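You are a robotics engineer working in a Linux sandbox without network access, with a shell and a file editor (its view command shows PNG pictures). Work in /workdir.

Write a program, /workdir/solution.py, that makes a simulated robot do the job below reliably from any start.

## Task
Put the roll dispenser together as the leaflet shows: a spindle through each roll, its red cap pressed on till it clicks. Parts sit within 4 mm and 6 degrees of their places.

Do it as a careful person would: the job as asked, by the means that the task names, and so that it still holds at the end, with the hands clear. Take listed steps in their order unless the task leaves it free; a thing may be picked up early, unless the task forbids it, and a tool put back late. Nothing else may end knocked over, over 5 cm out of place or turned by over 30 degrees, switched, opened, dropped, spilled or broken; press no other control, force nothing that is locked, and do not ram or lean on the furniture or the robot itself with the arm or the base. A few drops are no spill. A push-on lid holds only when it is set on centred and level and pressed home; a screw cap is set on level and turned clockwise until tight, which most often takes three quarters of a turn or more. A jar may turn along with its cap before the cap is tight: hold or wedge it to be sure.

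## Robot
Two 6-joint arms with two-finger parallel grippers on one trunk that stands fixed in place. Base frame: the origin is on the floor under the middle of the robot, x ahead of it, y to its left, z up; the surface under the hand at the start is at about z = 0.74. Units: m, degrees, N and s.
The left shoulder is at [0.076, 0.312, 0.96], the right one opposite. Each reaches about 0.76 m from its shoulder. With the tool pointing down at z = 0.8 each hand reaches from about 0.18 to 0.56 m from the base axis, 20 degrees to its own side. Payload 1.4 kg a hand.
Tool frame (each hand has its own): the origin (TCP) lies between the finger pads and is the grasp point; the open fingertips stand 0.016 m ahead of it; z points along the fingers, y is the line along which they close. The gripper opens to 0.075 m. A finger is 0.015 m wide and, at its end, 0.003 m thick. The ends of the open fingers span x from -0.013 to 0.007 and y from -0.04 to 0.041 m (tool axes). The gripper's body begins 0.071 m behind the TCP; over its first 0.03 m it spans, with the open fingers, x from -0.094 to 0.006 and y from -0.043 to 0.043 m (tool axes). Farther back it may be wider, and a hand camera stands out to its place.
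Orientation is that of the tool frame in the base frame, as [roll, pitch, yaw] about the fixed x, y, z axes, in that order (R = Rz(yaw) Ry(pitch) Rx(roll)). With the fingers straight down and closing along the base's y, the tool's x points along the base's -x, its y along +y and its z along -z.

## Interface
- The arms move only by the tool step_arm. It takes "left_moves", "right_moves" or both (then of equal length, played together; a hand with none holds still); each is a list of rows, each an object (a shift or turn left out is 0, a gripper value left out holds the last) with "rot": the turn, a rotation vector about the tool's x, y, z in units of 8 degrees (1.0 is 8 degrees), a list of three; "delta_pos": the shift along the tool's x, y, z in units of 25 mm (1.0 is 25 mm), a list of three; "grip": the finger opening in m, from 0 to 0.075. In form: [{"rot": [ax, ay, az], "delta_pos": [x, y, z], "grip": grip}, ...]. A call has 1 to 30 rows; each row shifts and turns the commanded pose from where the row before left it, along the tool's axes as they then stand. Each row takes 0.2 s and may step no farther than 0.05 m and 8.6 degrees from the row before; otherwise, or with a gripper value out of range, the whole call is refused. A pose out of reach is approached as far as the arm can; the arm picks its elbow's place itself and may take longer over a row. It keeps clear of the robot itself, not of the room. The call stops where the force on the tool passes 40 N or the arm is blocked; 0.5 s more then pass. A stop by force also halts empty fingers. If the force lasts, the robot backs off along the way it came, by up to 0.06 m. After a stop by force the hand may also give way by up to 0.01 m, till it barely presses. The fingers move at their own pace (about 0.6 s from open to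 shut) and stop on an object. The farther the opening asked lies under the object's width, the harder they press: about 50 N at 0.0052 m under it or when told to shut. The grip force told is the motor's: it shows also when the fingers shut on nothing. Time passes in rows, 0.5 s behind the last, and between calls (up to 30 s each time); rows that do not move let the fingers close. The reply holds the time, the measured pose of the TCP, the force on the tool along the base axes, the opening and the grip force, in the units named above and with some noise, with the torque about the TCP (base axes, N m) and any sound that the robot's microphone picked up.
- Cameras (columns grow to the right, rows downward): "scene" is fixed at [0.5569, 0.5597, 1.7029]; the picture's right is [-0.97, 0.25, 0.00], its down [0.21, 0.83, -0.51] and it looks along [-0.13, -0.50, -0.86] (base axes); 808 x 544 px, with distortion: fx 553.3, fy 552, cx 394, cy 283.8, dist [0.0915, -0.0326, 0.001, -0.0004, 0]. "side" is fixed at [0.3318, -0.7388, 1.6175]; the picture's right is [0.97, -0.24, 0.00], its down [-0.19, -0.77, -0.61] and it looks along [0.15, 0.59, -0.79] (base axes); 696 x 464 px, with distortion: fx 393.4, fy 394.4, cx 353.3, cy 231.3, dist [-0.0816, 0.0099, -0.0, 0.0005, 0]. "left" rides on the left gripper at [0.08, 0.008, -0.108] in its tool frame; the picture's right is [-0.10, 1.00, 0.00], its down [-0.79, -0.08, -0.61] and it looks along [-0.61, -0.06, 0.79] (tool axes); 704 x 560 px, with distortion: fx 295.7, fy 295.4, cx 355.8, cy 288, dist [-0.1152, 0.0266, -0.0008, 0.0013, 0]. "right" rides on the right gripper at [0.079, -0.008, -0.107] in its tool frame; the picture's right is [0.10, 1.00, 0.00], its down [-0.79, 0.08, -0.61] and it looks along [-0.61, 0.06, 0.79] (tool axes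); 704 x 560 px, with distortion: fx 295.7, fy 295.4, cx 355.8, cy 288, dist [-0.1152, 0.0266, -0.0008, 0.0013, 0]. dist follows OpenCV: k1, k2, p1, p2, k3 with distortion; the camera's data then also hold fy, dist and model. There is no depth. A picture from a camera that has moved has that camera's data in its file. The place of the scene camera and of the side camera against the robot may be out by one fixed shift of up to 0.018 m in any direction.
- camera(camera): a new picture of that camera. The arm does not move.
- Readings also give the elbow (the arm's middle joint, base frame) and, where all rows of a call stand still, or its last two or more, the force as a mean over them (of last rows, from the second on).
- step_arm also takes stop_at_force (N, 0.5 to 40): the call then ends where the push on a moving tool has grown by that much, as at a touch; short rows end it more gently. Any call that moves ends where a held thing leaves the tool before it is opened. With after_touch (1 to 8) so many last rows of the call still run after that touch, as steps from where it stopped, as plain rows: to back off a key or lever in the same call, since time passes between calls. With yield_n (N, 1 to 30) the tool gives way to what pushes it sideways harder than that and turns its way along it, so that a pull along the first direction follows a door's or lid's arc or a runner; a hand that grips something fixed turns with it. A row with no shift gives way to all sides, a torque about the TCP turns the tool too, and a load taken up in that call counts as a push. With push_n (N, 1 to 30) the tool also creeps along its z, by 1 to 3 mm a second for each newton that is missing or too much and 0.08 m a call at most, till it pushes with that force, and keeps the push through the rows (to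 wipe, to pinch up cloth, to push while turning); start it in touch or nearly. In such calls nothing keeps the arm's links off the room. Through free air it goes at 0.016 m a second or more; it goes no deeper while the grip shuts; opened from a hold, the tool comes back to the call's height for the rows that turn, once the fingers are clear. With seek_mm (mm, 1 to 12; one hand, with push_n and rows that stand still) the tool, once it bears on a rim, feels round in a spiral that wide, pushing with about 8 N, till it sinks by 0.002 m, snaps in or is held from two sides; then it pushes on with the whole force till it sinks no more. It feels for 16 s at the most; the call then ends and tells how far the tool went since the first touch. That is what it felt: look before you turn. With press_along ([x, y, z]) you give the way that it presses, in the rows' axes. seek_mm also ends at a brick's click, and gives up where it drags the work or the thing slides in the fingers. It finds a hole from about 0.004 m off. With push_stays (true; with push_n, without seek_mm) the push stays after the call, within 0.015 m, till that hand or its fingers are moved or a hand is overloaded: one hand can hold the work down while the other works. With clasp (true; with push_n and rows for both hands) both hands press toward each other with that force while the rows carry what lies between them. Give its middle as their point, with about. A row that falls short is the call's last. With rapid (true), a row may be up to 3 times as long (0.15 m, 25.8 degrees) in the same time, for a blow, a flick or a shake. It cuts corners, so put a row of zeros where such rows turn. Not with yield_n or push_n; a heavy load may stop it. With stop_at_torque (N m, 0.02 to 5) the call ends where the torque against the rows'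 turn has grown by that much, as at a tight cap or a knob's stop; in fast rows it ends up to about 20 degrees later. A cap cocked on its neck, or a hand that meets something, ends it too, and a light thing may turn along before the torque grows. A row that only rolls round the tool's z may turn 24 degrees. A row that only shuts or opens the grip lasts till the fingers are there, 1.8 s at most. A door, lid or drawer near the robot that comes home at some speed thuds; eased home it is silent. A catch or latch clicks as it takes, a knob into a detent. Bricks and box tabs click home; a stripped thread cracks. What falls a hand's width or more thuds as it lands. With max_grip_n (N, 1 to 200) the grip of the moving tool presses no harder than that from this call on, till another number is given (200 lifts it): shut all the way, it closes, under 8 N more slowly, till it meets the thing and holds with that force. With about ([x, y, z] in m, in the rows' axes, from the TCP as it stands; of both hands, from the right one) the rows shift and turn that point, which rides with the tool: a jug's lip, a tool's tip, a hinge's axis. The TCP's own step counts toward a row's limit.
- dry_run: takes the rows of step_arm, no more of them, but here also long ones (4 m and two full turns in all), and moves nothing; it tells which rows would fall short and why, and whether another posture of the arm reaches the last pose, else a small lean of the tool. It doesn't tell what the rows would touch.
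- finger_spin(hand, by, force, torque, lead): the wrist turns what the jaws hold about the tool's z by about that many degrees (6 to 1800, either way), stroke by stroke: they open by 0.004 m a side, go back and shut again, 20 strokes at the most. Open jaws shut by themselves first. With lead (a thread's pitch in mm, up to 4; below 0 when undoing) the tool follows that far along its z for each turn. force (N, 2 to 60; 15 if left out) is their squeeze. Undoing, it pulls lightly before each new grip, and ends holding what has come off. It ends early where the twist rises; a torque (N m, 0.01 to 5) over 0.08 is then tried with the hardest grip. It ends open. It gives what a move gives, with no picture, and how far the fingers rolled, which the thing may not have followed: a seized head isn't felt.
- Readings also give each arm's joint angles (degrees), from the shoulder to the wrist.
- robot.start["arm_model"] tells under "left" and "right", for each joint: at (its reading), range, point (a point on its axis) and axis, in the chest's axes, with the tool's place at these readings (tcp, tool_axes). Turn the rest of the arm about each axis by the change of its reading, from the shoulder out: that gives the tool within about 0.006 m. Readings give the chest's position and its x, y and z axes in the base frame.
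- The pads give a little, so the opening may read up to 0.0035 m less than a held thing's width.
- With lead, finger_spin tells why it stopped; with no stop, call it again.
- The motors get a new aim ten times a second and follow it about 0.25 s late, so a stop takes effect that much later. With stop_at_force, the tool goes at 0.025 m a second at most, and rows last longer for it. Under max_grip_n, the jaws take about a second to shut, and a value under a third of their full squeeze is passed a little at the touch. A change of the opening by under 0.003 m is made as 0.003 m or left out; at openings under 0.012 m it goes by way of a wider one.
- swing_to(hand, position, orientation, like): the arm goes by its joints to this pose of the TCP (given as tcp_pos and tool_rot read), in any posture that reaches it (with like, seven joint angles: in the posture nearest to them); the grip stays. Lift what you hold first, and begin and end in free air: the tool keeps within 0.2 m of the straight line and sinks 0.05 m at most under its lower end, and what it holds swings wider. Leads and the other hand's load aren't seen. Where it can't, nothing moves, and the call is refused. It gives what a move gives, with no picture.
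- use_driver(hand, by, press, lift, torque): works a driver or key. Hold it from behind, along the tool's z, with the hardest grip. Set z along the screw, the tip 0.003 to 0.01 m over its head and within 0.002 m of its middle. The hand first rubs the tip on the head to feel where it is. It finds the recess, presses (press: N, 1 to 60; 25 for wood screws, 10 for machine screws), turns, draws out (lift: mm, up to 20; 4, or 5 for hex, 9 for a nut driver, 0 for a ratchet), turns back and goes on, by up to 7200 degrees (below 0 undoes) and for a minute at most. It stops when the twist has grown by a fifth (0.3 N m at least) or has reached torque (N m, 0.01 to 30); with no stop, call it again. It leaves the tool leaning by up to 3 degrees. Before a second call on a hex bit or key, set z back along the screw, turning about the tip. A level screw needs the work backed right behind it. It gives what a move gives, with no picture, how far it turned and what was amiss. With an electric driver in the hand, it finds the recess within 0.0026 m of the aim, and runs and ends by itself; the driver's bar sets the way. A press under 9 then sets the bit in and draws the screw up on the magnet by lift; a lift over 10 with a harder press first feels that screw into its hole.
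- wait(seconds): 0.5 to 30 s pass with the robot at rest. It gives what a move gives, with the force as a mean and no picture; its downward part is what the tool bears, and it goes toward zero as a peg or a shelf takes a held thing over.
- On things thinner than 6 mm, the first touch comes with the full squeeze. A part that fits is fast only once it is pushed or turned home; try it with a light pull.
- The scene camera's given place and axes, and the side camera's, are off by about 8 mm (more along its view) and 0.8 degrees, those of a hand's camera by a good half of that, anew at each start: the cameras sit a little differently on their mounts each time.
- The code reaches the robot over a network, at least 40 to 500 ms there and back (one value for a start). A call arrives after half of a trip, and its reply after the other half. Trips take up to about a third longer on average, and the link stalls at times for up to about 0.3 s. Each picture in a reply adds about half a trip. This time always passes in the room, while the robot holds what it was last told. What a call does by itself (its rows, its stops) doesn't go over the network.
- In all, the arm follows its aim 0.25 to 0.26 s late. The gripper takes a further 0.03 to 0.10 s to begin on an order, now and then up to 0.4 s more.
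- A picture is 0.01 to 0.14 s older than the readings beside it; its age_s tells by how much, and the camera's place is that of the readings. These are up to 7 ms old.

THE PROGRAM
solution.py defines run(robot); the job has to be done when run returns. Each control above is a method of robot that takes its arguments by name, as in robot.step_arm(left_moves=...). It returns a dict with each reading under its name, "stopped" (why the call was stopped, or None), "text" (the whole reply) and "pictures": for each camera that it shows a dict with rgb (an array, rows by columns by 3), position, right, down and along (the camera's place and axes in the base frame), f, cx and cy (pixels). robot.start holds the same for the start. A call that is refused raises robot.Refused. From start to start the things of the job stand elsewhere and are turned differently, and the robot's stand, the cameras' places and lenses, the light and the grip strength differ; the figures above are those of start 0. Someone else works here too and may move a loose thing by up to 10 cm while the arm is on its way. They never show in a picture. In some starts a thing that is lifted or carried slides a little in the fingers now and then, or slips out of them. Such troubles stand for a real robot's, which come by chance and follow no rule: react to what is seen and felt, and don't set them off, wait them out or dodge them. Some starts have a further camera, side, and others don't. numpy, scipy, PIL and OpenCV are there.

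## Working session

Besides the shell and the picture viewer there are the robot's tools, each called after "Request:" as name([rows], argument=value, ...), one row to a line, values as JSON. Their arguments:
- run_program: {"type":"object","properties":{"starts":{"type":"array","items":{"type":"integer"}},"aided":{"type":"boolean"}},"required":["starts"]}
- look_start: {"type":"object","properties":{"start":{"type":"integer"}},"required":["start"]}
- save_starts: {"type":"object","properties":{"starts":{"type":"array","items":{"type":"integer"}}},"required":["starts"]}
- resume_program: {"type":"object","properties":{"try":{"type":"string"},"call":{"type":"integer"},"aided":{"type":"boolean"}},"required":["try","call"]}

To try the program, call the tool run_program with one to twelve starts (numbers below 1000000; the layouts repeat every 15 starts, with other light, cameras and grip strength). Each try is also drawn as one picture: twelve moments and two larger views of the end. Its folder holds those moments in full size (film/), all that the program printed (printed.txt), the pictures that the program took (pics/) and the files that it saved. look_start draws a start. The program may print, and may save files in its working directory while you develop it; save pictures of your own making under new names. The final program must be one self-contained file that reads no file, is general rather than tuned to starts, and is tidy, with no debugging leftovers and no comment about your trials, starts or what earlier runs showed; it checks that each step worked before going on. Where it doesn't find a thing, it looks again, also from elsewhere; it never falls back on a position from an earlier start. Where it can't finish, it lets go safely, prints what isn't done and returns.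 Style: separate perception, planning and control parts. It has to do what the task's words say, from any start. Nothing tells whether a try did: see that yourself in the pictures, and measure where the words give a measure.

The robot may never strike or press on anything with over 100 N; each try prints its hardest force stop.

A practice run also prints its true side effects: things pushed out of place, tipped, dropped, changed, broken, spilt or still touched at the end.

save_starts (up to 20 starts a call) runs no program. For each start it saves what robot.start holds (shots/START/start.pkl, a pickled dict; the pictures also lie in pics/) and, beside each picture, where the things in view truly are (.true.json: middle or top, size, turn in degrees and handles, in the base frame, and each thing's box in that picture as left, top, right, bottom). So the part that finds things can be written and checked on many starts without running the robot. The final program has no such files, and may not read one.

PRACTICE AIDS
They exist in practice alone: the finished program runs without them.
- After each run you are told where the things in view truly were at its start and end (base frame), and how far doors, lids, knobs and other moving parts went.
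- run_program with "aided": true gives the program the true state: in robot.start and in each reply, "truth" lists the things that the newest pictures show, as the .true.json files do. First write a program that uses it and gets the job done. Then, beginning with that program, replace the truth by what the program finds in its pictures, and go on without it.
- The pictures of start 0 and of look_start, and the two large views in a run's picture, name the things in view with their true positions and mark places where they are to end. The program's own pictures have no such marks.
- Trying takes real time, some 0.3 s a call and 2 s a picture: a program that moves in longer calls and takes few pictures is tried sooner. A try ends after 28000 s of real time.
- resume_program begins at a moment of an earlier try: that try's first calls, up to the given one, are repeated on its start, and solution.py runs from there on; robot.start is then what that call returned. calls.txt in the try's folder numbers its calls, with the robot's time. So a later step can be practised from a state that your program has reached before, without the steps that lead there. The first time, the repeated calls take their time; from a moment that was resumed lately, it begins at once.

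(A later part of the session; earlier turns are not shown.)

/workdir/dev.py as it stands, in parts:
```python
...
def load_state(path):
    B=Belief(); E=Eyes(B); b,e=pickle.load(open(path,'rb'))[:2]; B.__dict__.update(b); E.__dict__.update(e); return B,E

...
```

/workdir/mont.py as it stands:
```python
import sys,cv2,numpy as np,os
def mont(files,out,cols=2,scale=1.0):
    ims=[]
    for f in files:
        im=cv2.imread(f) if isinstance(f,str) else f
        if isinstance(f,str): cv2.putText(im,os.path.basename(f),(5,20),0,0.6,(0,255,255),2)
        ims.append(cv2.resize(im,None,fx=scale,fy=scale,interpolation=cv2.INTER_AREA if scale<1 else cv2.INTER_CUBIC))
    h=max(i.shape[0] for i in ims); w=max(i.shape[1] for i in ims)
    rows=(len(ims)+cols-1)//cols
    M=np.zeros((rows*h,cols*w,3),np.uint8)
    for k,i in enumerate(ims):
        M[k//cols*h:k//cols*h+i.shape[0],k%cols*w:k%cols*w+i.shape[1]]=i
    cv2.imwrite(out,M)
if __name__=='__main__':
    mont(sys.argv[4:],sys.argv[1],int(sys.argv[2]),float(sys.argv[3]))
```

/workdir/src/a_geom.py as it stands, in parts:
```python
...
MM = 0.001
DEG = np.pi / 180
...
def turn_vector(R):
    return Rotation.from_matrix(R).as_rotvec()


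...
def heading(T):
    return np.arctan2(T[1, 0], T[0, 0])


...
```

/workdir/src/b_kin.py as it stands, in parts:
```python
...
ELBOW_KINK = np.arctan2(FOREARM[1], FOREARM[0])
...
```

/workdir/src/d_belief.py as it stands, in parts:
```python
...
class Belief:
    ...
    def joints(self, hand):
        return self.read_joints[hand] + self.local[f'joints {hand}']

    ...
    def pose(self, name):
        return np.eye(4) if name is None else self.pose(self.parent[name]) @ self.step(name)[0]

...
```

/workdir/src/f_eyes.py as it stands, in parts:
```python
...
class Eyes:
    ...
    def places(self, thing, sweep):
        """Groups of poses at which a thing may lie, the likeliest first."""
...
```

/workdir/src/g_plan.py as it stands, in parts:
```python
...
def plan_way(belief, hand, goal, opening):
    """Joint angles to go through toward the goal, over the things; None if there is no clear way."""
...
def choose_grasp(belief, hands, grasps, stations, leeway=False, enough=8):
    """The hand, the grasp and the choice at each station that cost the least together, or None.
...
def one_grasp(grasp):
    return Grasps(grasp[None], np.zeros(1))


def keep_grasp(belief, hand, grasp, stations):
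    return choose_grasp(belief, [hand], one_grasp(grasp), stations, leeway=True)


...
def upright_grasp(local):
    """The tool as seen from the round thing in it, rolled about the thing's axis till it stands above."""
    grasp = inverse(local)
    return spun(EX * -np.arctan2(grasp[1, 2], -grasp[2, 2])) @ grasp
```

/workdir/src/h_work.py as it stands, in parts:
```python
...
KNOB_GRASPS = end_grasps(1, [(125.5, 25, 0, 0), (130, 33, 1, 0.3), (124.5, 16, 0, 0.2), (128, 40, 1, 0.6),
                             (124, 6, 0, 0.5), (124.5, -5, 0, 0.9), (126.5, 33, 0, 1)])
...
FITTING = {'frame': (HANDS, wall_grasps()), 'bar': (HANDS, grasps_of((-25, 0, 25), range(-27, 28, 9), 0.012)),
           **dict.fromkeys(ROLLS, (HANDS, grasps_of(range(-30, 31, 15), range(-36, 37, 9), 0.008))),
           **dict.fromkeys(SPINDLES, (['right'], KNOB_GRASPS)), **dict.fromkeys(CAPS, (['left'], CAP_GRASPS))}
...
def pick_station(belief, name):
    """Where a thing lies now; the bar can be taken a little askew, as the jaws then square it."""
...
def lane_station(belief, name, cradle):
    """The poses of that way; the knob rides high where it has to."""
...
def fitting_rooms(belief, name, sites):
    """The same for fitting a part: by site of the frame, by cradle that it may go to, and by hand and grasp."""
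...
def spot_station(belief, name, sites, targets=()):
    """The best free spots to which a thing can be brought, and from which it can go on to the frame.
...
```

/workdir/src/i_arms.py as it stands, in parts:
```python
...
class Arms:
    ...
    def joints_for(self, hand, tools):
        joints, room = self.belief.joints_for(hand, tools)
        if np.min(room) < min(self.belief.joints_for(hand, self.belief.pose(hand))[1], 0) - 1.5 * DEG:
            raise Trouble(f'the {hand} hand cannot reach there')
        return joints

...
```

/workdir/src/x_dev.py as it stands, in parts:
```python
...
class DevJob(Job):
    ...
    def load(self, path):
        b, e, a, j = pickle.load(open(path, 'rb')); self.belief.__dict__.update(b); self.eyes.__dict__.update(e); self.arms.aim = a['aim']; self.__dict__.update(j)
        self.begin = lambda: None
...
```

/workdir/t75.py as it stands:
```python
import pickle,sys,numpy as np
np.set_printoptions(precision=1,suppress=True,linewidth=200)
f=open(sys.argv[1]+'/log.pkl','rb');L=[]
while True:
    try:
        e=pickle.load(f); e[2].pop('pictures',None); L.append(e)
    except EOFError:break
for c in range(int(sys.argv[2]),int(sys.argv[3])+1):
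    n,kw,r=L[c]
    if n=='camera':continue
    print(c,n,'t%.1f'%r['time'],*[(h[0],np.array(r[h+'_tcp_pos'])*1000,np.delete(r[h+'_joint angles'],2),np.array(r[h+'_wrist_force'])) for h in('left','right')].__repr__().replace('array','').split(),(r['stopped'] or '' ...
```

View /workdir/v/m.png

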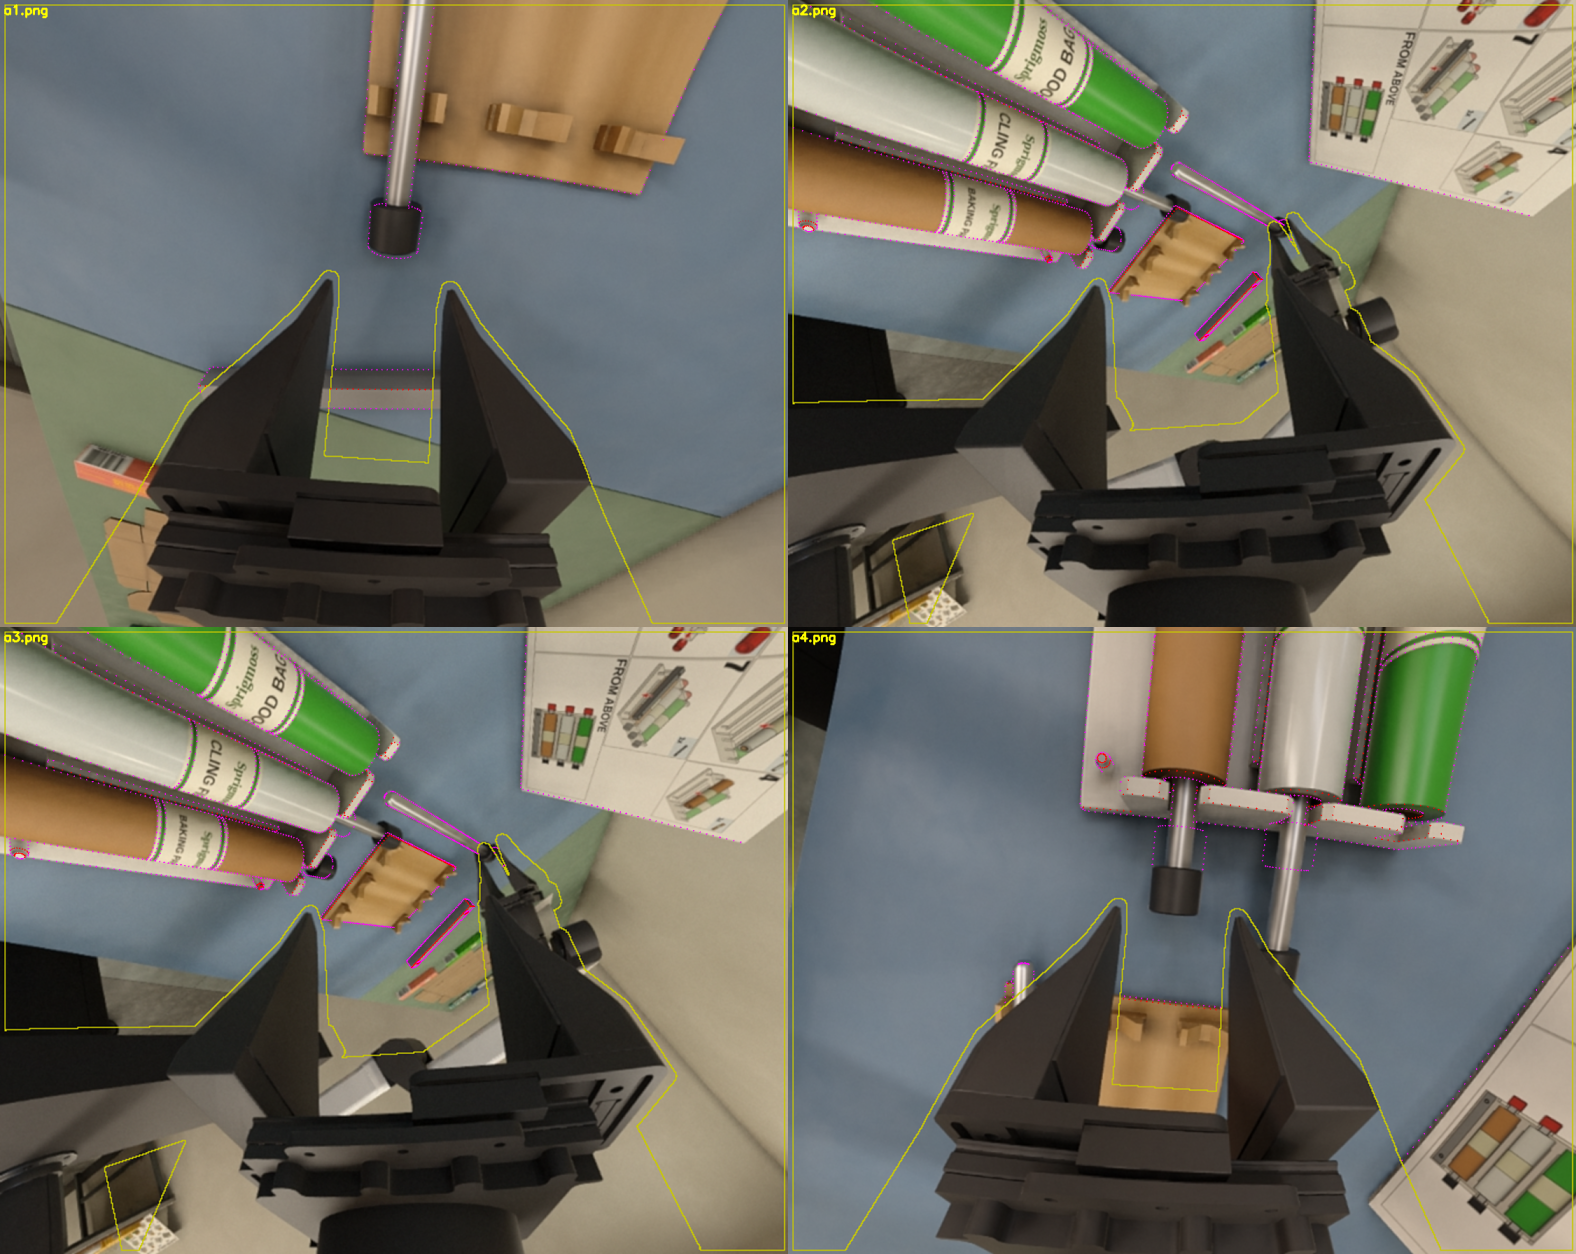

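```bash
cd /workdir; cat src/b_kin.py | sed -n 1,81p; cat > t83.py <<'E'
from dev import *
st=pickle.load(open('runs/034_start117/step299.pkl','rb')); site=st[3]['site']
B,E=load_state('runs/034_start117/step299.pkl')
print('site',site[:2,3],heading(site)/DEG,'frame',B.pose('frame')[:2,3],heading(B.pose('frame'))/DEG,'offs',B.local['joints right']/DEG)
name='spindle 1'
s=lane_station(B,name,0); c=choose_grasp(B,*FITTING[name],[pick_station(B,name),s]); print(c.cost,c.picks,[k for k,g in enumerate(KNOB_GRASPS.poses) if np.allclose(g,c.grasp)])
q,room=B.joints_for('right',s.places[c.picks[1]]@c.grasp); print(room/DEG); print(q[-2:]/DEG)
print('fitting rooms',fitting_rooms(B,name,B.pose('frame')[None])/DEG, fitting_rooms(B,name,site[None]).max(2)/DEG)
for call in (311,315,378):
    B,E=load_state(f'runs/034_start117/pre{call}.pkl'); print(call,'joints',B.joints('right')/DEG,'read',B.read_joints['right']/DEG,'offs',B.local['joints right']/DEG)
    print('  local',B.local[name][:3,3]/MM,turn_vector((B.local[name]@c.grasp)[:3,:3])/DEG)
E
python3 t83.py; python3 t75.py runs/034_start117 308 318 | cut -c1-400 | sed 's/.*(.r.,/R/'; grep -n "====" runs/034_start117/trace.txt | head -8
```

```text
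# ======================================================================================
# Kinematics
# ======================================================================================
SIDE = {'left': 1.0, 'right': -1.0}
HANDS = tuple(SIDE)
OTHER = {'left': 'right', 'right': 'left'}
SHOULDER_OFFSET, UPPER_ARM, FOREARM, WRIST_DROP = 0.02, 0.264, (0.245, 0.06), 0.074
ELBOW_KINK = np.arctan2(FOREARM[1], FOREARM[0])
WRIST_IN_TOOL = np.array([-0.044, 0.0, -0.1663])
TOOL_DOWN = np.diag([-1.0, 1.0, -1.0])
JOINT_LOW = np.array([-110, -60, 2, -88, -88, -118]) * DEG
JOINT_HIGH = np.array([110, 118, 175, 88, 88, 118]) * DEG
JOINT_STIFFNESS = np.array([200.0, 200.0, 200.0, 11.0, 11.0, 11.0])
ARM_RADIUS, OPEN = 0.045, 0.075


def shoulder(hand):
    return np.array([0.06, 0.3 * SIDE[hand], 0.96])


def chain(q):
    """The tool's pose, and a point on and the direction of each joint's axis, seen from the shoulder."""
    R = turn(EZ * q[0])
    pitch_axis = R[:, 1]
    points = [np.zeros(3), R[:, 0] * SHOULDER_OFFSET]
    R = R @ turn(EY * q[1])
    points.append(points[-1] + R[:, 2] * UPPER_ARM)
    R = R @ turn(EY * (q[2] - np.pi / 2))
    points.append(points[-1] + R[:, 0] * FOREARM[0] + R[:, 2] * FOREARM[1])
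    R = R @ turn(EY * (q[3] - np.pi / 2))
    wrist, yaw_axis = points[-1] - R[:, 2] * WRIST_DROP, R[:, 0]
    R = R @ turn(EX * q[4])
    roll_axis = R[:, 2]
    R = R @ turn(EZ * q[5]) @ TOOL_DOWN
    axes = [EZ, pitch_axis, pitch_axis, pitch_axis, yaw_axis, roll_axis]
    return pose(wrist - R @ WRIST_IN_TOOL, R), np.array(points + [wrist, wrist]), np.array(axes)


def solve_joints(T):
    """Joint angles for one pose or a stack of poses seen from the shoulder (elbow straight if too far)."""
    R = T[..., :3, :3]
    w = T[..., :3, 3] + R @ WRIST_IN_TOOL
    q1 = np.arctan2(w[..., 1], w[..., 0])
    out = np.stack([np.cos(q1), np.sin(q1), 0 * q1], -1)
    up = -R[..., :, 2]
    q5 = np.arcsin(np.clip(-(up * np.cross(EZ, out)).sum(-1), -1, 1))
    lean = np.arctan2((up * out).sum(-1), up[..., 2])
    yaw_axis = out * np.cos(lean)[..., None] - EZ * np.sin(lean)[..., None]
    q6 = np.arctan2((-R[..., :, 0] * np.cross(up, yaw_axis)).sum(-1), (-R[..., :, 0] * yaw_axis).sum(-1))
    r = np.hypot(w[..., 0], w[..., 1]) - SHOULDER_OFFSET + WRIST_DROP * np.sin(lean)
    z = w[..., 2] + WRIST_DROP * np.cos(lean)
    fore = np.hypot(*FOREARM)
    bend = np.arccos(np.clip((r * r + z * z - UPPER_ARM ** 2 - fore ** 2) / (2 * UPPER_ARM * fore), -1, 1))
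    q2 = np.arctan2(r, z) - np.arctan2(fore * np.sin(bend), UPPER_ARM + fore * np.cos(bend))
    q3 = bend + ELBOW_KINK
    return np.stack([q1, q2, q3, lean + np.pi - q2 - q3, q5, q6], -1)


def joint_room(q):
    """How far the joints stay from their limits and the elbow from being straight."""
    return np.minimum(np.minimum(q - JOINT_LOW, JOINT_HIGH - q).min(-1), (q[..., 2] - ELBOW_KINK - 14 * DEG) / 2)


def mount_gap(tools):
    """Roughly how far the hand stays, at each of the poses, from the platform and the arms' feet."""
    corners = np.array([(104, 0, -116), (0, 45, -85), (0, -45, -85), (-94, 45, -85), (-94, -45, -85), (-44, 0, -166)])
    x, y, z = np.moveaxis(tools[..., :3, :3] @ corners.T * MM + tools[..., :3, 3:], -2, 0)
    gaps = np.maximum(np.minimum(np.maximum(x - 0.17, z - 0.86), x - 0.11), np.abs(y) - 0.44)
    return (gaps - (0, 0, 0, 0, 0, 0.04)).min(-1)


def arm_balls(points):
    """Centres of balls that cover an arm down to its wrist."""
    return np.vstack([np.linspace(a, b, count) for a, b, count in zip(points[1:], points[2:], (6, 6, 3))])


def tool_turn(azimuth=0.0, lean=0.0, spin=0.0):
    """Fingers down, spun about their axis, then leant outward along the given azimuth."""
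    return turn(EZ * azimuth) @ turn(EY * -lean) @ turn(EZ * spin) @ TOOL_DOWN


site [0.46 0.08] -72.0 frame [0.46 0.08] -70.97901202519456 offs [-0.94  0.36 -0.09  4.12  0.47  3.1 ]
2.8510342884731363 [np.int64(21), np.int64(9)] [4]
[20.35 21.17 21.77 21.81 20.59 17.56 14.   12.52 11.04  9.84  6.52  4.56]
[[ -4.12  72.37  40.71  47.3   16.28 -68.71]
 [ -4.11  70.32  36.8   53.26  16.28 -68.71]]
fitting rooms [[[ -8.64  -7.65  -9.86   1.82 -11.17  10.31  -9.86]
  [ 18.78  20.82  -1.23  18.62 -10.22  15.23  11.21]]] [[13.49 21.26]]
311 joints [ -4.    69.13  39.03  53.17  15.75 -68.62] read [ -3.12  68.71  39.08  49.12  15.24 -71.67] offs [-0.88  0.42 -0.06  4.05  0.5   3.05]
  local [122.77  -0.    18.91] [ 0.   -0.09  0.  ]
315 joints [ -4.97  75.69  28.87  58.29  18.05 -69.19] read [ -4.1   75.21  29.19  53.96  17.51 -72.35] offs [-0.88  0.48 -0.32  4.33  0.54  3.16]
  local [128.12  -3.21  18.6 ] [ 0.13 -1.55 -1.24]
378 joints [ -4.6   70.44  36.59  53.55  15.34 -68.4 ] read [ -3.74  70.02  36.81  49.18  15.12 -71.57] offs [-0.86  0.41 -0.22  4.37  0.22  3.17]
  local [123.51  -0.    18.31] [ 0.   -0.01  0.  ]
R ([ 488.4, -404.5, 826.8]), ([-20.1, 48.2, 72. , 58.6, 85.3, 54.6]), ([ 0.4, 0.3, -2.3]))]  
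R ([ 488.7, -404.7, 827.3]), ([-20.1, 48.2, 71.9, 58.6, 85.3, 54.6]), ([ 0.9, -0.2, -1.2]))]  
R ([ 656.2, -248.3, 827.1]), ([-3.1, 68.7, 39.1, 49.1, 74.7, 71.6]), ([-3.6, 0.2, -1.5]))]  
R ([ 669.9, -251.6, 825. ]), ([-3.8, 74.8, 28.5, 52.4, 72.8, 72.2]), ([-5.5, 0.3, -0.6]))]  
R ([ 664.3, -251.1, 823. ]), ([-3.9, 75.1, 27.9, 54.4, 72.6, 72.5]), ([-4.4, 0.7, 0.6]))]  
R ([ 661.1, -252.8, 815.2]), ([-4.1, 75.3, 28.9, 54.1, 72.5, 72.4]), ([-29.9, 2.7, -3.6]))]  
R ([ 661.3, -252.7, 815.4]), ([-4.1, 75.3, 28.9, 54.1, 72.5, 72.4]), ([-29.4, 3. , -3. ]))]  
R ([ 661.2, -252.8, 815.4]), ([-4.1, 75.3, 28.9, 54.2, 72.5, 72.4]), ([-28.2, 2.1, -3.6]))]  
R ([ 664.3, -252.9, 811.1]), ([-4.1, 75.6, 29.5, 52.5, 72.5, 72.4]), ([ 6.2, -0.5, -1.9]))]  
16:==== place_frame() after call 15 t38
17:==== place_frame() after call 15 t38
32:==== seat_roll(0,) after call 29 t71
51:==== seat_roll(1,) after call 47 t95
65:==== look_for_fallen('white roll',) after call 60 t117
70:==== seat_roll(1,) after call 64 t127
93:==== seat_roll(2,) after call 87 t173
111:==== fit_spindle() after call 104 t196
```

```bash
cd /workdir; cat > t84.py <<'E'
from dev import *
B,E=load_state('runs/034_start117/step299.pkl')
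name='spindle 1'
s=lane_station(B,name,0); p=pick_station(B,name)
for k,g in enumerate(KNOB_GRASPS.poses):
    a=choose_grasp(B,['right'],one_grasp(g),[s]); b=choose_grasp(B,['right'],one_grasp(g),[p])
    print(k,'gcost',KNOB_GRASPS.costs[k],'pick',b and round(b.cost,2),'lane',a and (round(a.cost,2),int(a.picks[0]),(B.joints_for('right',s.places[a.picks[0]]@g)[1][-3:]/DEG).round(1)))
for call in (315,378):
    B,E=load_state(f'runs/034_start117/pre{call}.pkl')
    st=spot_station(B,name,[B.pose('frame')]); c=keep_grasp(B,'right',upright_grasp(B.local[name]),[st]); print(call,c and c.cost)
    if c:
        tool=st.places[c.picks[0],1]@upright_grasp(B.local[name]); print(tool[:3,3],B.joints_for('right',tool)[1]/DEG,plan_way(B,'right',B.joints_for('right',tool)[0],0.03) is not None)
E
python3 t84.py; cat > t85.py <<'E'
from dev import *
import re
for d in sorted(glob.glob('runs/02[048]*')+glob.glob('runs/034*')+glob.glob('runs/01[5-9]*')):
    try: L=open(d+'/trace.txt').read().split('\n')
    except: continue
    out=[]
    for k,l in enumerate(L):
        m=re.match(r'(\d+) LOOK left by line_up',l)
        if m and any('watch_tip' in x for x in L[max(0,k-4):k]):
            try: B,E=load_state(f'{d}/pre{m.group(1)}.pkl')
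            except Exception as e: continue
            q=B.joints('right'); out.append((q[2]-ELBOW_KINK-14*DEG)/2/DEG)
    if out: print(d[5:],'frame',(B.pose('frame')[:2,3]/MM).round(),round(heading(B.pose('frame'))/DEG),'least elbow room %.1f'%min(out))
E
python3 t85.py
```

```text
0 gcost 0.0 pick 0.72 lane None
1 gcost 0.3 pick None lane None
2 gcost 0.2 pick 0.0 lane None
3 gcost 0.6 pick None lane None
4 gcost 0.5 pick 0.0 lane (np.float64(2.35), 9, array([9.8, 6.5, 4.6]))
5 gcost 0.9 pick 0.0 lane (np.float64(2.48), 9, array([15.8, 13.9, 12.5]))
6 gcost 1.0 pick None lane None
315 None
378 0.46666177525639196
[ 0.31 -0.33  0.81] 36.0 True
015_start38 frame [379. 300.] -84 least elbow room 30.1
015_start41 frame [ 333. -198.] -102 least elbow room 26.5
015_start42 frame [474.  83.] -76 least elbow room 7.0
015_start44 frame [ 338. -158.] -101 least elbow room 24.6
015_start55 frame [352. 339.] -89 least elbow room 39.0
018_start61 frame [475. 299.] -108 least elbow room 45.0
018_start64 frame [ 446. -161.] -93 least elbow room 9.8
018_start67 frame [420.  98.] -73 least elbow room 6.4
018_start68 frame [346. 279.] -78 least elbow room 25.5
018_start69 frame [394. 126.] -103 least elbow room 47.1
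018_start73 frame [467. 119.] -85 least elbow room 8.2
019_start75 frame [398.  40.] -84 least elbow room 14.9
019_start86 frame [ 334. -199.] -100 least elbow room 18.3
020_start77 frame [347.  44.] -83 least elbow room 22.3
020_start80 frame [ 334. -129.] -103 least elbow room 31.1
020_start81 frame [358. 241.] -73 least elbow room 10.0
020_start85 frame [354. 343.] -91 least elbow room 41.0
020_start87 frame [398.  59.] -73 least elbow room 10.4
020_start89 frame [ 341. -152.] -70 least elbow room 9.9
024_start90 frame [396.  35.] -84 least elbow room 15.9
024_start91 frame [452. 305.] -109 least elbow room 48.5
024_start92 frame [350.  46.] -85 least elbow room 24.7
024_start93 frame [352. 125.] -84 least elbow room 30.9
024_start94 frame [ 347. -238.] -113 least elbow room 28.5
024_start95 frame [ 362. -181.] -71 least elbow room 2.9
028_start104 frame [ 354. -158.] -70 least elbow room 9.0
028_start106 frame [459. 301.] -105 least elbow room 45.3
028_start110 frame [ 333. -180.] -78 least elbow room 8.1
028_start96 frame [360. 239.] -79 least elbow room 24.5
028_start97 frame [418. 101.] -72 least elbow room 4.9
028_start98 frame [479. 298.] -113 least elbow room 49.4
034_start111 frame [349. 222.] -77 least elbow room 16.9
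034_start113 frame [351. 299.] -90 least elbow room 38.0
034_start117 frame [448.  77.] -78 least elbow room 0.5
034_start119 frame [ 379. -163.] -108 least elbow room 43.3
```

```bash
cd /workdir; cat fall.sh; cat $(grep -o "[a-z0-9_]*\.py" fall.sh | head -1)
```

```text
#!/bin/bash
# usage: fall.sh [jitter]
j=${1:-0}
(python3 fake.py 0 0.$j 2.$j 4.$j 6.$j 8.$j 10.$j 12.$j > f0.txt 2>&1 ) & python3 fake.py 0 1.$j 3.$j 5.$j 7.$j 9.$j 11.$j 13.$j 14.$j > f1.txt 2>&1; wait; grep -hv "put together" f0.txt f1.txt | cut -c1-330 | uniq -c
"""Offline kinematic stand-in for the robot: exercises planner + job logic."""
import sys,os
os.environ['OMP_NUM_THREADS']=os.environ['OPENBLAS_NUM_THREADS']='1'
_argv=sys.argv; __name__='x'
exec(open('/workdir/top.py').read())
import traceback
LEAFLET={0:(.722,-.065,-85),1:(.689,.23,-94),2:(.698,.038,-89),3:(.741,.095,-90),4:(.627,-.284,-88),5:(.732,-.383,-75),6:(.726,.118,-85),7:(.725,-.064,-79),8:(.743,.14,-78),9:(.713,.05,-92),10:(.672,.276,-89),11:(.738,-.239,-83),12:(.769,-.051,-95),13:(.724,.122,-94),14:(.714,-.322,-89)}
def tops():
    if not os.path.exists('/workdir/tops.pkl'):
        out={}
        for s in range(15):
            st=start_of(s); B,E=fresh(st); E.see('scene',st['pictures']['scene']); out[s]=B.table_top
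        pickle.dump(out,open('/workdir/tops.pkl','wb'))
    return pickle.load(open('/workdir/tops.pkl','rb'))
def near(sh,p):
    p=p[((p>sh.low-.007)&(p<sh.high+.007)).all(1)]
    return sh.distance(p).min() if len(p) else 1
class Fake:
    class Refused(Exception): pass
    def __init__(s,start,verbose=0,jitter=0):
        st=start_of(start); s.layout=start%15; s.verbose=verbose; s.rng=np.random.default_rng(start+100*jitter)
        s.P=true_poses(truth(start)); x,y,a=LEAFLET[s.layout]; s.P['leaflet']=flat_pose(x,y,TABLE,a*DEG)
        if jitter:
            D=flat_pose(*s.rng.normal(size=2)*0.008,0,s.rng.normal()*1*DEG); s.P={n:D@T for n,T in s.P.items()}
        for n in s.P:
            if n not in SPINDLES: s.P[n]=flat_pose(*s.P[n][:2,3],0,heading(s.P[n]))@stance(n)
        if s.P['rest'][:3,0]@s.P['spindle 1'][:3,0]<0: s.P['rest']=s.P['rest']@HALF_TURN
        for n,T in zip(SPINDLES,REST_SLOTS): s.P[n]=s.P['rest']@T
        s.P0=dict(s.P)
        s.tool={h:read_pose(st,h) for h in HANDS}; s.aim=dict(s.tool); s.w=dict.fromkeys(HANDS,OPEN); s.held={h:None for h in HANDS}
        s.t=0; s.pics=0; s.calls=0; s.cpu=time.process_time(); s.compute=0; s.worst=0; s.heard=None; s.clicked=set(); s.on_rest=set(SPINDLES); s.frames=[]
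        s.mount={h:inverse(s.tool[h])@pose(st['pictures'][h]['position'],Rotation.from_matrix(np.c_[st['pictures'][h]['right'],st['pictures'][h]['down'],st['pictures'][h]['along']]).as_matrix()) for h in HANDS}
        s.start=s.reply(); s.start['pictures']=dict.fromkeys(('scene','left','right')); s.touch={}; s.pushed={}
    def reply(s):
        r={'time':s.t,'stopped':None,'text':'','heard':s.heard}; s.heard=None
        for h in HANDS:
            r[h+'_tcp_pos']=s.tool[h][:3,3]; r[h+'_tool_rot']=Rotation.from_matrix(s.tool[h][:3,:3]).as_euler('xyz',degrees=True); r[h+'_width']=s.w[h]; r[h+'_wrist_force']=[0,0,0]
        s.cpu=time.process_time(); return r
    def enter(s):
        d=time.process_time()-s.cpu; s.compute+=d; s.worst=max(s.worst,d); s.t+=d+0.3; s.calls+=1
        if s.verbose>1 and d>1.5: print('      [compute %.1f]'%d,[f.name for f in traceback.extract_stack()[3:-2]][-5:])
    def wait(s,seconds): s.enter(); s.t+=seconds; return s.reply()
    def camera(s,camera): s.enter(); s.pics+=1; s.t+=0.7; r=s.reply(); r['pictures']={camera:None}; return r
    def step_arm(s,left_moves=None,right_moves=None,max_grip_n=None,rapid=False):
        s.enter(); M={h:m for h,m in (('left',left_moves),('right',right_moves)) if m}
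        n=len(next(iter(M.values()))); assert 1<=n<=30 and all(len(m)==n for m in M.values()); s.t+=0.2*n+0.5
        for k in range(n):
            for h,m in M.items():
                r=m[k]; dp=np.array(r['delta_pos'])*.025; dr=np.array(r['rot'])*8*DEG
                if norm(dp)>0.05*(1+2*rapid) or norm(dr)>8.6*DEG*(1+2*rapid): raise s.Refused('row too long %s %s'%(dp,dr/DEG))
                s.aim[h]=s.aim[h]@pose(dp,turn(dr))
                q=solve_joints(shifted(s.aim[h],-shoulder(h))); q0=q
                for _ in range(25*bool(norm(s.job.arms.push[h].force))): q=q+0.4*(q0-lead_for(s.job.arms.push[h],q)-q)
                before=s.tool[h]; s.tool[h]=shifted(chain(q)[0],shoulder(h))
                if 'grip' in r: s.grip(h,r['grip'])
                if s.held[h]:
                    name,local=s.held[h]; T=s.tool[h]@local; s.P[name]=T
                    if name in SPINDLES and norm(before[:3,3]-s.tool[h][:3,3])>2*MM: s.on_rest.discard(name)
                if s.w[h]<2*MM:
                    for name in ('bar',*ROLLS):
                        tip=apply(s.tool[h],EZ*.014); d=SH[name].distance(apply(inverse(s.P[name]),tip[None]))[0]
                        if d<0.012 and abs((s.tool[h]-before)[2,3])<1*MM: s.P[name]=shifted(s.P[name],(s.tool[h]-before)[:3,3]*(1,1,0))
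                if k==n-1 or s.job.arms.push[h] is s.pushed.get(h): s.check(h)
        s.pushed=dict(s.job.arms.push)
        if s.held['left'] and s.held['left'][0] in CAPS and norm(s.job.arms.push['left'].force)>(10,30)[len(s.clicked)==1] and s.held['left'][0] not in s.clicked:
            s.clicked.add(s.held['left'][0]); s.heard='snap'
        return s.reply()
    def check(s,h):
        pts,way,_=hand_skin(); W=apply(s.tool[h],pts+s.w[h]*way); load=s.held[h] and s.held[h][0]
        where=[f.name for f in traceback.extract_stack() if f.name.startswith(('fit_','seat_','place_','shift','hook','begin','inspect','recover'))]
        def note(a,b,d):
            if d<0: key=(where[-1] if where else '',a,b); s.touch[key]=min(s.touch.get(key,0),round(float(d)/MM,1))
        note(h,'table',W[:,2].min()-TABLE)
        for n,T in s.P.items():
            if n!=load and norm(T[:3,3]-s.tool[h][:3,3])<0.45: note(h,n,near(SH[n],apply(inverse(T),W)))
        o=OTHER[h]; note(h,o,near(gripper_shape(round(s.w[o]/MM)),apply(inverse(s.tool[o]),W))-0.005)
        if load:
            L=apply(s.P[load],thing_skin(SH[load]))
            for n,T in s.P.items():
                if n!=load and not(load in SPINDLES+CAPS and where[-1] in('fit_spindle','fit_cap') and (n in ROLLS and load in SPINDLES or load in CAPS and n in SPINDLES or load in SPINDLES and n in CAPS)) and norm(T[:3,3]-s.P[load][:3,3])<0.45: note(load,n,near(SH[n],apply(inverse(T),L))+(-5.9*MM if load=='frame' else 3.5*MM))
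    def grip(s,h,g):
        if g>=s.w[h]:
            if s.held[h]:
                name=s.held[h][0]; T=s.P[name]; s.held[h]=None; F=inverse(s.P['frame'])@T
                if name!='frame' and max(abs(F[:2,3]))<0.15 and (max(abs(F[:2,3]))<0.105 or name in CAPS):
                    if name in ROLLS or name=='bar': F[2,3]=AXIS_HEIGHT if name in ROLLS else BAR_SEAT[2,3]
                    if name in CAPS: F[0,3]=CAP_HOME
                    s.P[name]=s.P['frame']@levelled(F)
                else: s.P[name]=flat_pose(*T[:2,3],0,heading(T))@stance(name)
                s.frames.append(topview(s.P,'%d %s %s'%(s.layout,h,name),300))
                if s.verbose: print('   %5.0f %s let go %s at'%(s.t,h,name),(s.P[name][:3,3]/MM).round(),round(heading(s.P[name])/DEG),'lean %.0f'%(np.arccos(min(1,-s.tool[h][2,2]))/DEG))
            s.w[h]=g; return
        s.w[h]=g
        if g==0:
            s.t+=1
            for name,T in s.P.items():
                if name in HOLDS and SH[name].distance(apply(inverse(T),apply(s.tool[h],[(0,0,.006),(0,0,.012),(-.006,0,.006)]))).min()<0.001 and (name!='frame' or not any(norm(s.P[r][:3,3]-T[:3,3])<.1 for r in ROLLS)):
                    s.w[h]=HOLDS[name].width; s.held[h]=(name,inverse(s.tool[h])@T)
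                    if s.verbose: print('   %5.0f %s took %s'%(s.t,h,name),'lean %.0f'%(np.arccos(min(1,-s.tool[h][2,2]))/DEG))
                    break
class FakeEyes:
    def __init__(s,B,R): s.B,s.R=B,R
    def see(s,name,picture,tool=None,wanted=(),choosy=False):
        B,R=s.B,s.R; seen=set(); R.t+=1.2
        if name in HANDS: B.put('camera '+name,name,R.mount[name],spread(1,.1))
        else: B.table_top=TOPS[R.layout]
        for n in THINGS:
            T=R.P[n]
            if name in HANDS:
                p=apply(inverse(R.tool[name]@R.mount[name])@T,SH[n].patches[0][0])
                if ((p[:,2]>0.03)&(abs(p[:,0])<1.3*p[:,2])&(abs(p[:,1])<p[:,2])).mean()<0.3: continue
            par=B.parent.get(n,'rest' if n in R.on_rest and B.knows('rest') else None)
            if not B.knows(par): continue
            B.put(n,par,inverse(B.pose(par))@T,spread(.5,.1)); seen.add(n)
            if n in CAPS: B.mouth_votes[n]+=0.35
        return seen
TOPS=tops()
def trial(start,verbose=0,jitter=0):
    R=Fake(start,verbose,jitter); J=Job(R); R.job=J; J.eyes=FakeEyes(J.belief,R)
    try: J.run()
    except Exception: traceback.print_exc(limit=-4)
    print('== %d: t %.0f calls %d pics %d compute %.0f (worst %.1f) real~%.0f min'%(start,R.t,R.calls,R.pics,R.compute,R.worst,(2.3*R.t+3*R.pics+120)/60),'frame',(R.P['frame'][:2,3]/MM).round(),round(heading(R.P['frame'])/DEG),'takes',len(R.frames),R.touch or '',flush=True)
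    return R,J
if len(_argv)>1 and _argv[0].endswith('fake.py'):
    v=int(_argv[1]); ims=[]
    for a in _argv[2:]:
        R,J=trial(int(a.split('.')[0]),v,int((a+'.0').split('.')[1])); ims+=R.frames if len(_argv)==3 else R.frames[-1:]
    if ims: mont(ims,'/workdir/v/a.png',4,1.0)
```

```bash
cd /workdir; sed -n 390,402p runs/034_start117/trace.txt | cut -c1-200; echo; grep -n "====\|TROUBLE\|PULL\|MISSED" runs/034_start111/trace.txt | cut -c1-150 | sed 's/frame:.*\[/[/' | head -60
```

```text
  379 t864 attempt>empty_hand>exert L n1 at[512  95 969] F[1 0 0] w74.5 lead[0 1 0 0 0 0] push0   
  380 t865 attempt>empty_hand>exert R n1 at[ 651 -263  818] F[-4  1  0] w26.9 lead[0 0 0 0 1 0] push0 on frame [116.9  62.7  72. ] [360.4  66.3  87.9]  
  381 t866 empty_hand>set_down_here>line R n1 at[ 649 -262  807] F[2 0 0] w26.9 lead[ 0  0  0 -1  1  0] push0   
  382 t867 empty_hand>set_down_here>line R n1 at[ 651 -263  795] F[ 7  0 -1] w26.9 lead[ 0  0 -1  0  1  0] push0   
  383 t868 empty_hand>set_down_here>line R n1 at[ 652 -262  791] F[2 0 0] w26.9 lead[ 0  1 -1  0  1  0] push0   
  384 t869 empty_hand>set_down_here>line R n2 at[ 651 -263  778] F[-1  0  0] w26.9 lead[ 0  1 -2  1  1  0] push0   
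  385 t870 empty_hand>set_down_here>line R n2 at[ 651 -261  768] F[-1  0  1] w26.9 lead[ 0  1 -1  1  0  0] push0   
  386 t871 empty_hand>set_down_here>line R n2 at[ 654 -262  761] F[-3  0  4] w27.1 lead[0 0 0 0 0 0] push0   
  387 t872 empty_hand>set_down_here>line R n2 at[ 652 -261  758] F[-2 -5 15] w27.1 lead[ 1  1  0 -1 -2  0] push0   
  388 t873 empty_hand>let_go>grip R n1 at[ 658 -260  761] F[-6 -3 15] w41.8 lead[ 0  1  0  0 -3  0] push0   
  389 t874 let_go>back_off>line R n5 at[ 634 -281  817] F[-1  0 -1] w42.0 lead[0 0 0 0 0 0] push0   
  390 t878 park>retire>travel L n16 at[271 422 971] F[2 2 1] w74.5 lead[0 0 0 0 0 0] push0   
  391 t881 park>retire>travel R n12 at[ 272 -417  967] F[2 0 1] w42.0 lead[-1  0 -1  1  0  1] push0   

17:17 LOOK scene by <genexpr> 1.5s ['MISSED', 'rest
18:18 LOOK side by <genexpr> 1.7s ['MISSED', 'rest'
25:==== place_frame() after call 24 t72
26:==== place_frame() after call 24 t72
40:==== place_frame() after call 37 t108
54:==== seat_roll(0,) after call 50 t134
73:==== seat_roll(1,) after call 68 t166
95:==== seat_roll(2,) after call 90 t210
111:==== fit_spindle() after call 105 t235
140:PULL spindle 1 -0.03
144:==== fit_spindle() after call 136 t291
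172:PULL spindle 2 0.07
178:==== adjust('spindle 2', 1) after call 169 t347
214:PULL spindle 2 0.012
219:210 LOOK right by confirm 6.1s ['MISSED', 'spindle 2']
220:211 LOOK scene by <genexpr> 7.0s ['MISSED', 'spindle 2
222:==== adjust('white roll', 1) after call 212 t416
234:==== adjust('spindle 1', 2) after call 223 t452
238:228 LOOK right by confirm 4.7s ['MISSED', 'spindle 1']
239:229 LOOK scene by <genexpr> 7.2s [
255:246 LOOK right by confirm 5.0s ['MISSED', 'spindle 1']
256:247 LOOK scene by <genexpr> 6.8s frame:23,1,0/-1 rest:23,-1,0/0 white:23,0,0/-1 brown:23,2,-1/-1 bar:22,-1,0/0 c1:25,4,0/0 c2:23,4,0/0 c3:23,3,0/1
258:==== fit_spindle() after call 248 t505
298:==== adjust('green roll', 0) after call 287 t582
312:==== fit_cap() after call 300 t609
362:==== fit_cap() after call 341 t688
371:351 LOOK right by confirm 6.1s ['MISSED', 'spindle 2']
372:352 LOOK scene by <genexpr> 3.1s frame:23,2,1/-1 rest:22,-1,0/0 green:24,2,-1/-1 white:23,1,0/-1 brown:23,2,0/-1 bar:22,-1,0/0 c1:25,4,-1/0 c2:23,
603:TROUBLE Trouble('the cap does not click on') ['attempt', 'method', 'fit_cap']
617:==== adjust('white roll', 1) after call 518 t957
628:==== fit_cap() after call 528 t976
640:541 LOOK right by confirm 5.4s ['MISSED', 's
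641:542 LOOK scene by <genexpr> 2.5s frame:23,2,0/0 rest:22,-1,0/0 green:24,1,0/0 white:24,1,-1/-1 brown:24,2,0/-1 bar:23,-1,-1/0 c1:26,3,-1/0 c2:24,1
642:543 LOOK side by <genexpr> 1.1s ['MISSED', 'spindle 2']
645:547 LOOK right by look_at 5.1s frame:24,1,0/0 green:24,1,0/-1 white:24,2,-1/-1 brown:24,2,0/-1 s1:24,4,-5/-2 s3:24,3,-1/-1 c1:26,4,-1/0 c2:25,1,-1
648:551 LOOK right by approach 5.1s ['MISSED',
884:TROUBLE Trouble('the cap does not click on') ['attempt', 'method', 'fit_cap']
898:==== adjust('green roll', 0) after call 722 t1287
908:==== adjust('brown roll', 2) after call 731 t1306
919:==== fit_cap() after call 741 t1325
929:752 LOOK right by confirm 4.7s ['MISSED', 'spindle 2']
930:753 LOOK scene by <genexpr> 2.3s ['MISSED
1156:TROUBLE Trouble('the cap does not click on') ['attempt', 'method', 'fit_cap']
1171:==== look_for_fallen('cap 3',) after call 920 t1589
1175:924 LOOK left by look_at 3.5s frame:25,3,0/0 rest:(482,-106,740/-83) green:25,1,0/0 white:25,1,-1/-1 brown:24,2,-1/-1 c1:27,4,-1/0 c2:25,2,-1/-1 
1178:==== adjust('white roll', 1) after call 926 t1607
1189:==== adjust('brown roll', 2) after call 936 t1626
1200:==== adjust('spindle 1', 2) after call 946 t1641
1204:951 LOOK right by confirm 5.4s green:24,1,0/0 white:24,1,0/0 s3:24,1,-1/-1 c1:27,4,-1/0 ['MISSED', 'spindle 1']
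1205:952 LOOK scene by <genexpr> 2.7s frame:24,3,0/0 rest:23,-1,0/0 white:24,1,0/0 brown:24,2,-1/0 bar:24,-1,-1/0 s3:24,2,-1/-1 c1:27,4,-1/0 c2:25,2,-
1217:965 LOOK right by confirm 4.8s ['MISSED', 'spindle 1']
1218:966 LOOK scene by <genexpr> 2.5s frame:24,2,0/0 rest:23,-1,0/0 white:24,1,0/0 brown:24,2,-1/0 bar:24,-1,-1/0 s3:24,3,-1/-1 c1:27,4,-1/0 c2:25,2,-
1220:==== fit_cap() after call 967 t1682
1223:971 LOOK right by look_at 4.9s ['MISSED', 'cap 3']
1228:977 LOOK right by look_at 4.3s ['MISSED', 'cap 3']
1240:990 LOOK right by confirm 4.8s ['MISSED', 'spindle 2']
1241:991 LOOK scene by <genexpr> 2.6s frame:25,3,0/0 rest:23,-1,0/0 green:25,2,-1/0 white:24,2,0/0 brown:24,2,-1/0 bar:24,-1,-1/0 c1:27,4,-1/0 c2:25,2
1242:992 LOOK side by <genexpr> 1.0s ['MISSED', 'spindle 2']
1245:996 LOOK right by look_at 4.8s ['MISSED', 
1248:1000 LOOK right by approach 4.9s ['MISSED', 'spindle 2']
```

```bash
cd /workdir; ls; wc -l src/*.py; mkdir -p old/src_o && cp src/*.py old/src_o/
```

```text
a.txt
a0.pkl
a0.txt
a1.pkl
a1.txt
a2.txt
b.txt
b2.txt
build.py
c1.txt
c2.txt
chk.py
crop.py
dev.py
e1.py
e2.py
e3.py
e4.py
e5.py
e6.py
e7.py
ed.py
ends
ends_012_start32.pkl
ends_012_start33.pkl
f0.txt
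f1.txt
fake.py
fall.sh
fallen
finger.pkl
fit4b.pkl
fj1.txt
lg.py
mont.py
mount2.pkl
o0.txt
o1.txt
old
pics
pk.py
pr.py
pr2.py
recA.txt
recB.txt
res_012_start32.pkl
res_012_start33.pkl
rl.py
runs
seq.pkl
shots
solution.py
sp.pkl
src
start0
stops.py
t1.py
t10.py
t11.py
t12.py
t13.py
t14.py
t15.py
t16.py
t17.py
t18.py
t19.py
t2.py
t20.py
t21.py
t22.py
t23.py
t24.py
t25.py
t26.py
t27.py
t28.py
t29.py
t3.py
t30.py
t31.py
t32.py
t33.py
t34.py
t35.py
t36.py
t37.py
t38.py
t39.py
t4.py
t40.py
t41.py
t42.py
t43.py
t44.py
t45.py
t46.py
t47.py
t48.py
t49.py
t5.py
t50.py
t51.py
t52.py
t53.py
t54.py
t55.py
t56.py
t57.py
t58.py
t59.py
t6.py
t60.py
t61.py
t62.py
t63.py
t64.py
t65.py
t66.py
t67.py
t68.py
t69.py
t7.py
t70.py
t71.py
t72.py
t73.py
t74.py
t75.py
t76.py
t77.py
t78.py
t8.py
t80.py
t81.py
t82.py
t83.py
t84.py
t85.py
t9.py
top.py
tops.pkl
tr.py
v
zoom.py
   135 src/a_geom.py
    81 src/b_kin.py
   287 src/c_shape.py
   226 src/d_belief.py
   210 src/e_view.py
   514 src/f_eyes.py
   256 src/g_plan.py
   330 src/h_work.py
   200 src/i_arms.py
   300 src/j_hands.py
   497 src/k_job.py
     2 src/l_run.py
   105 src/x_dev.py
    11 src/y_drop.py
    15 src/y_pull.py
    19 src/z_exp134.py
  3188 total
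```

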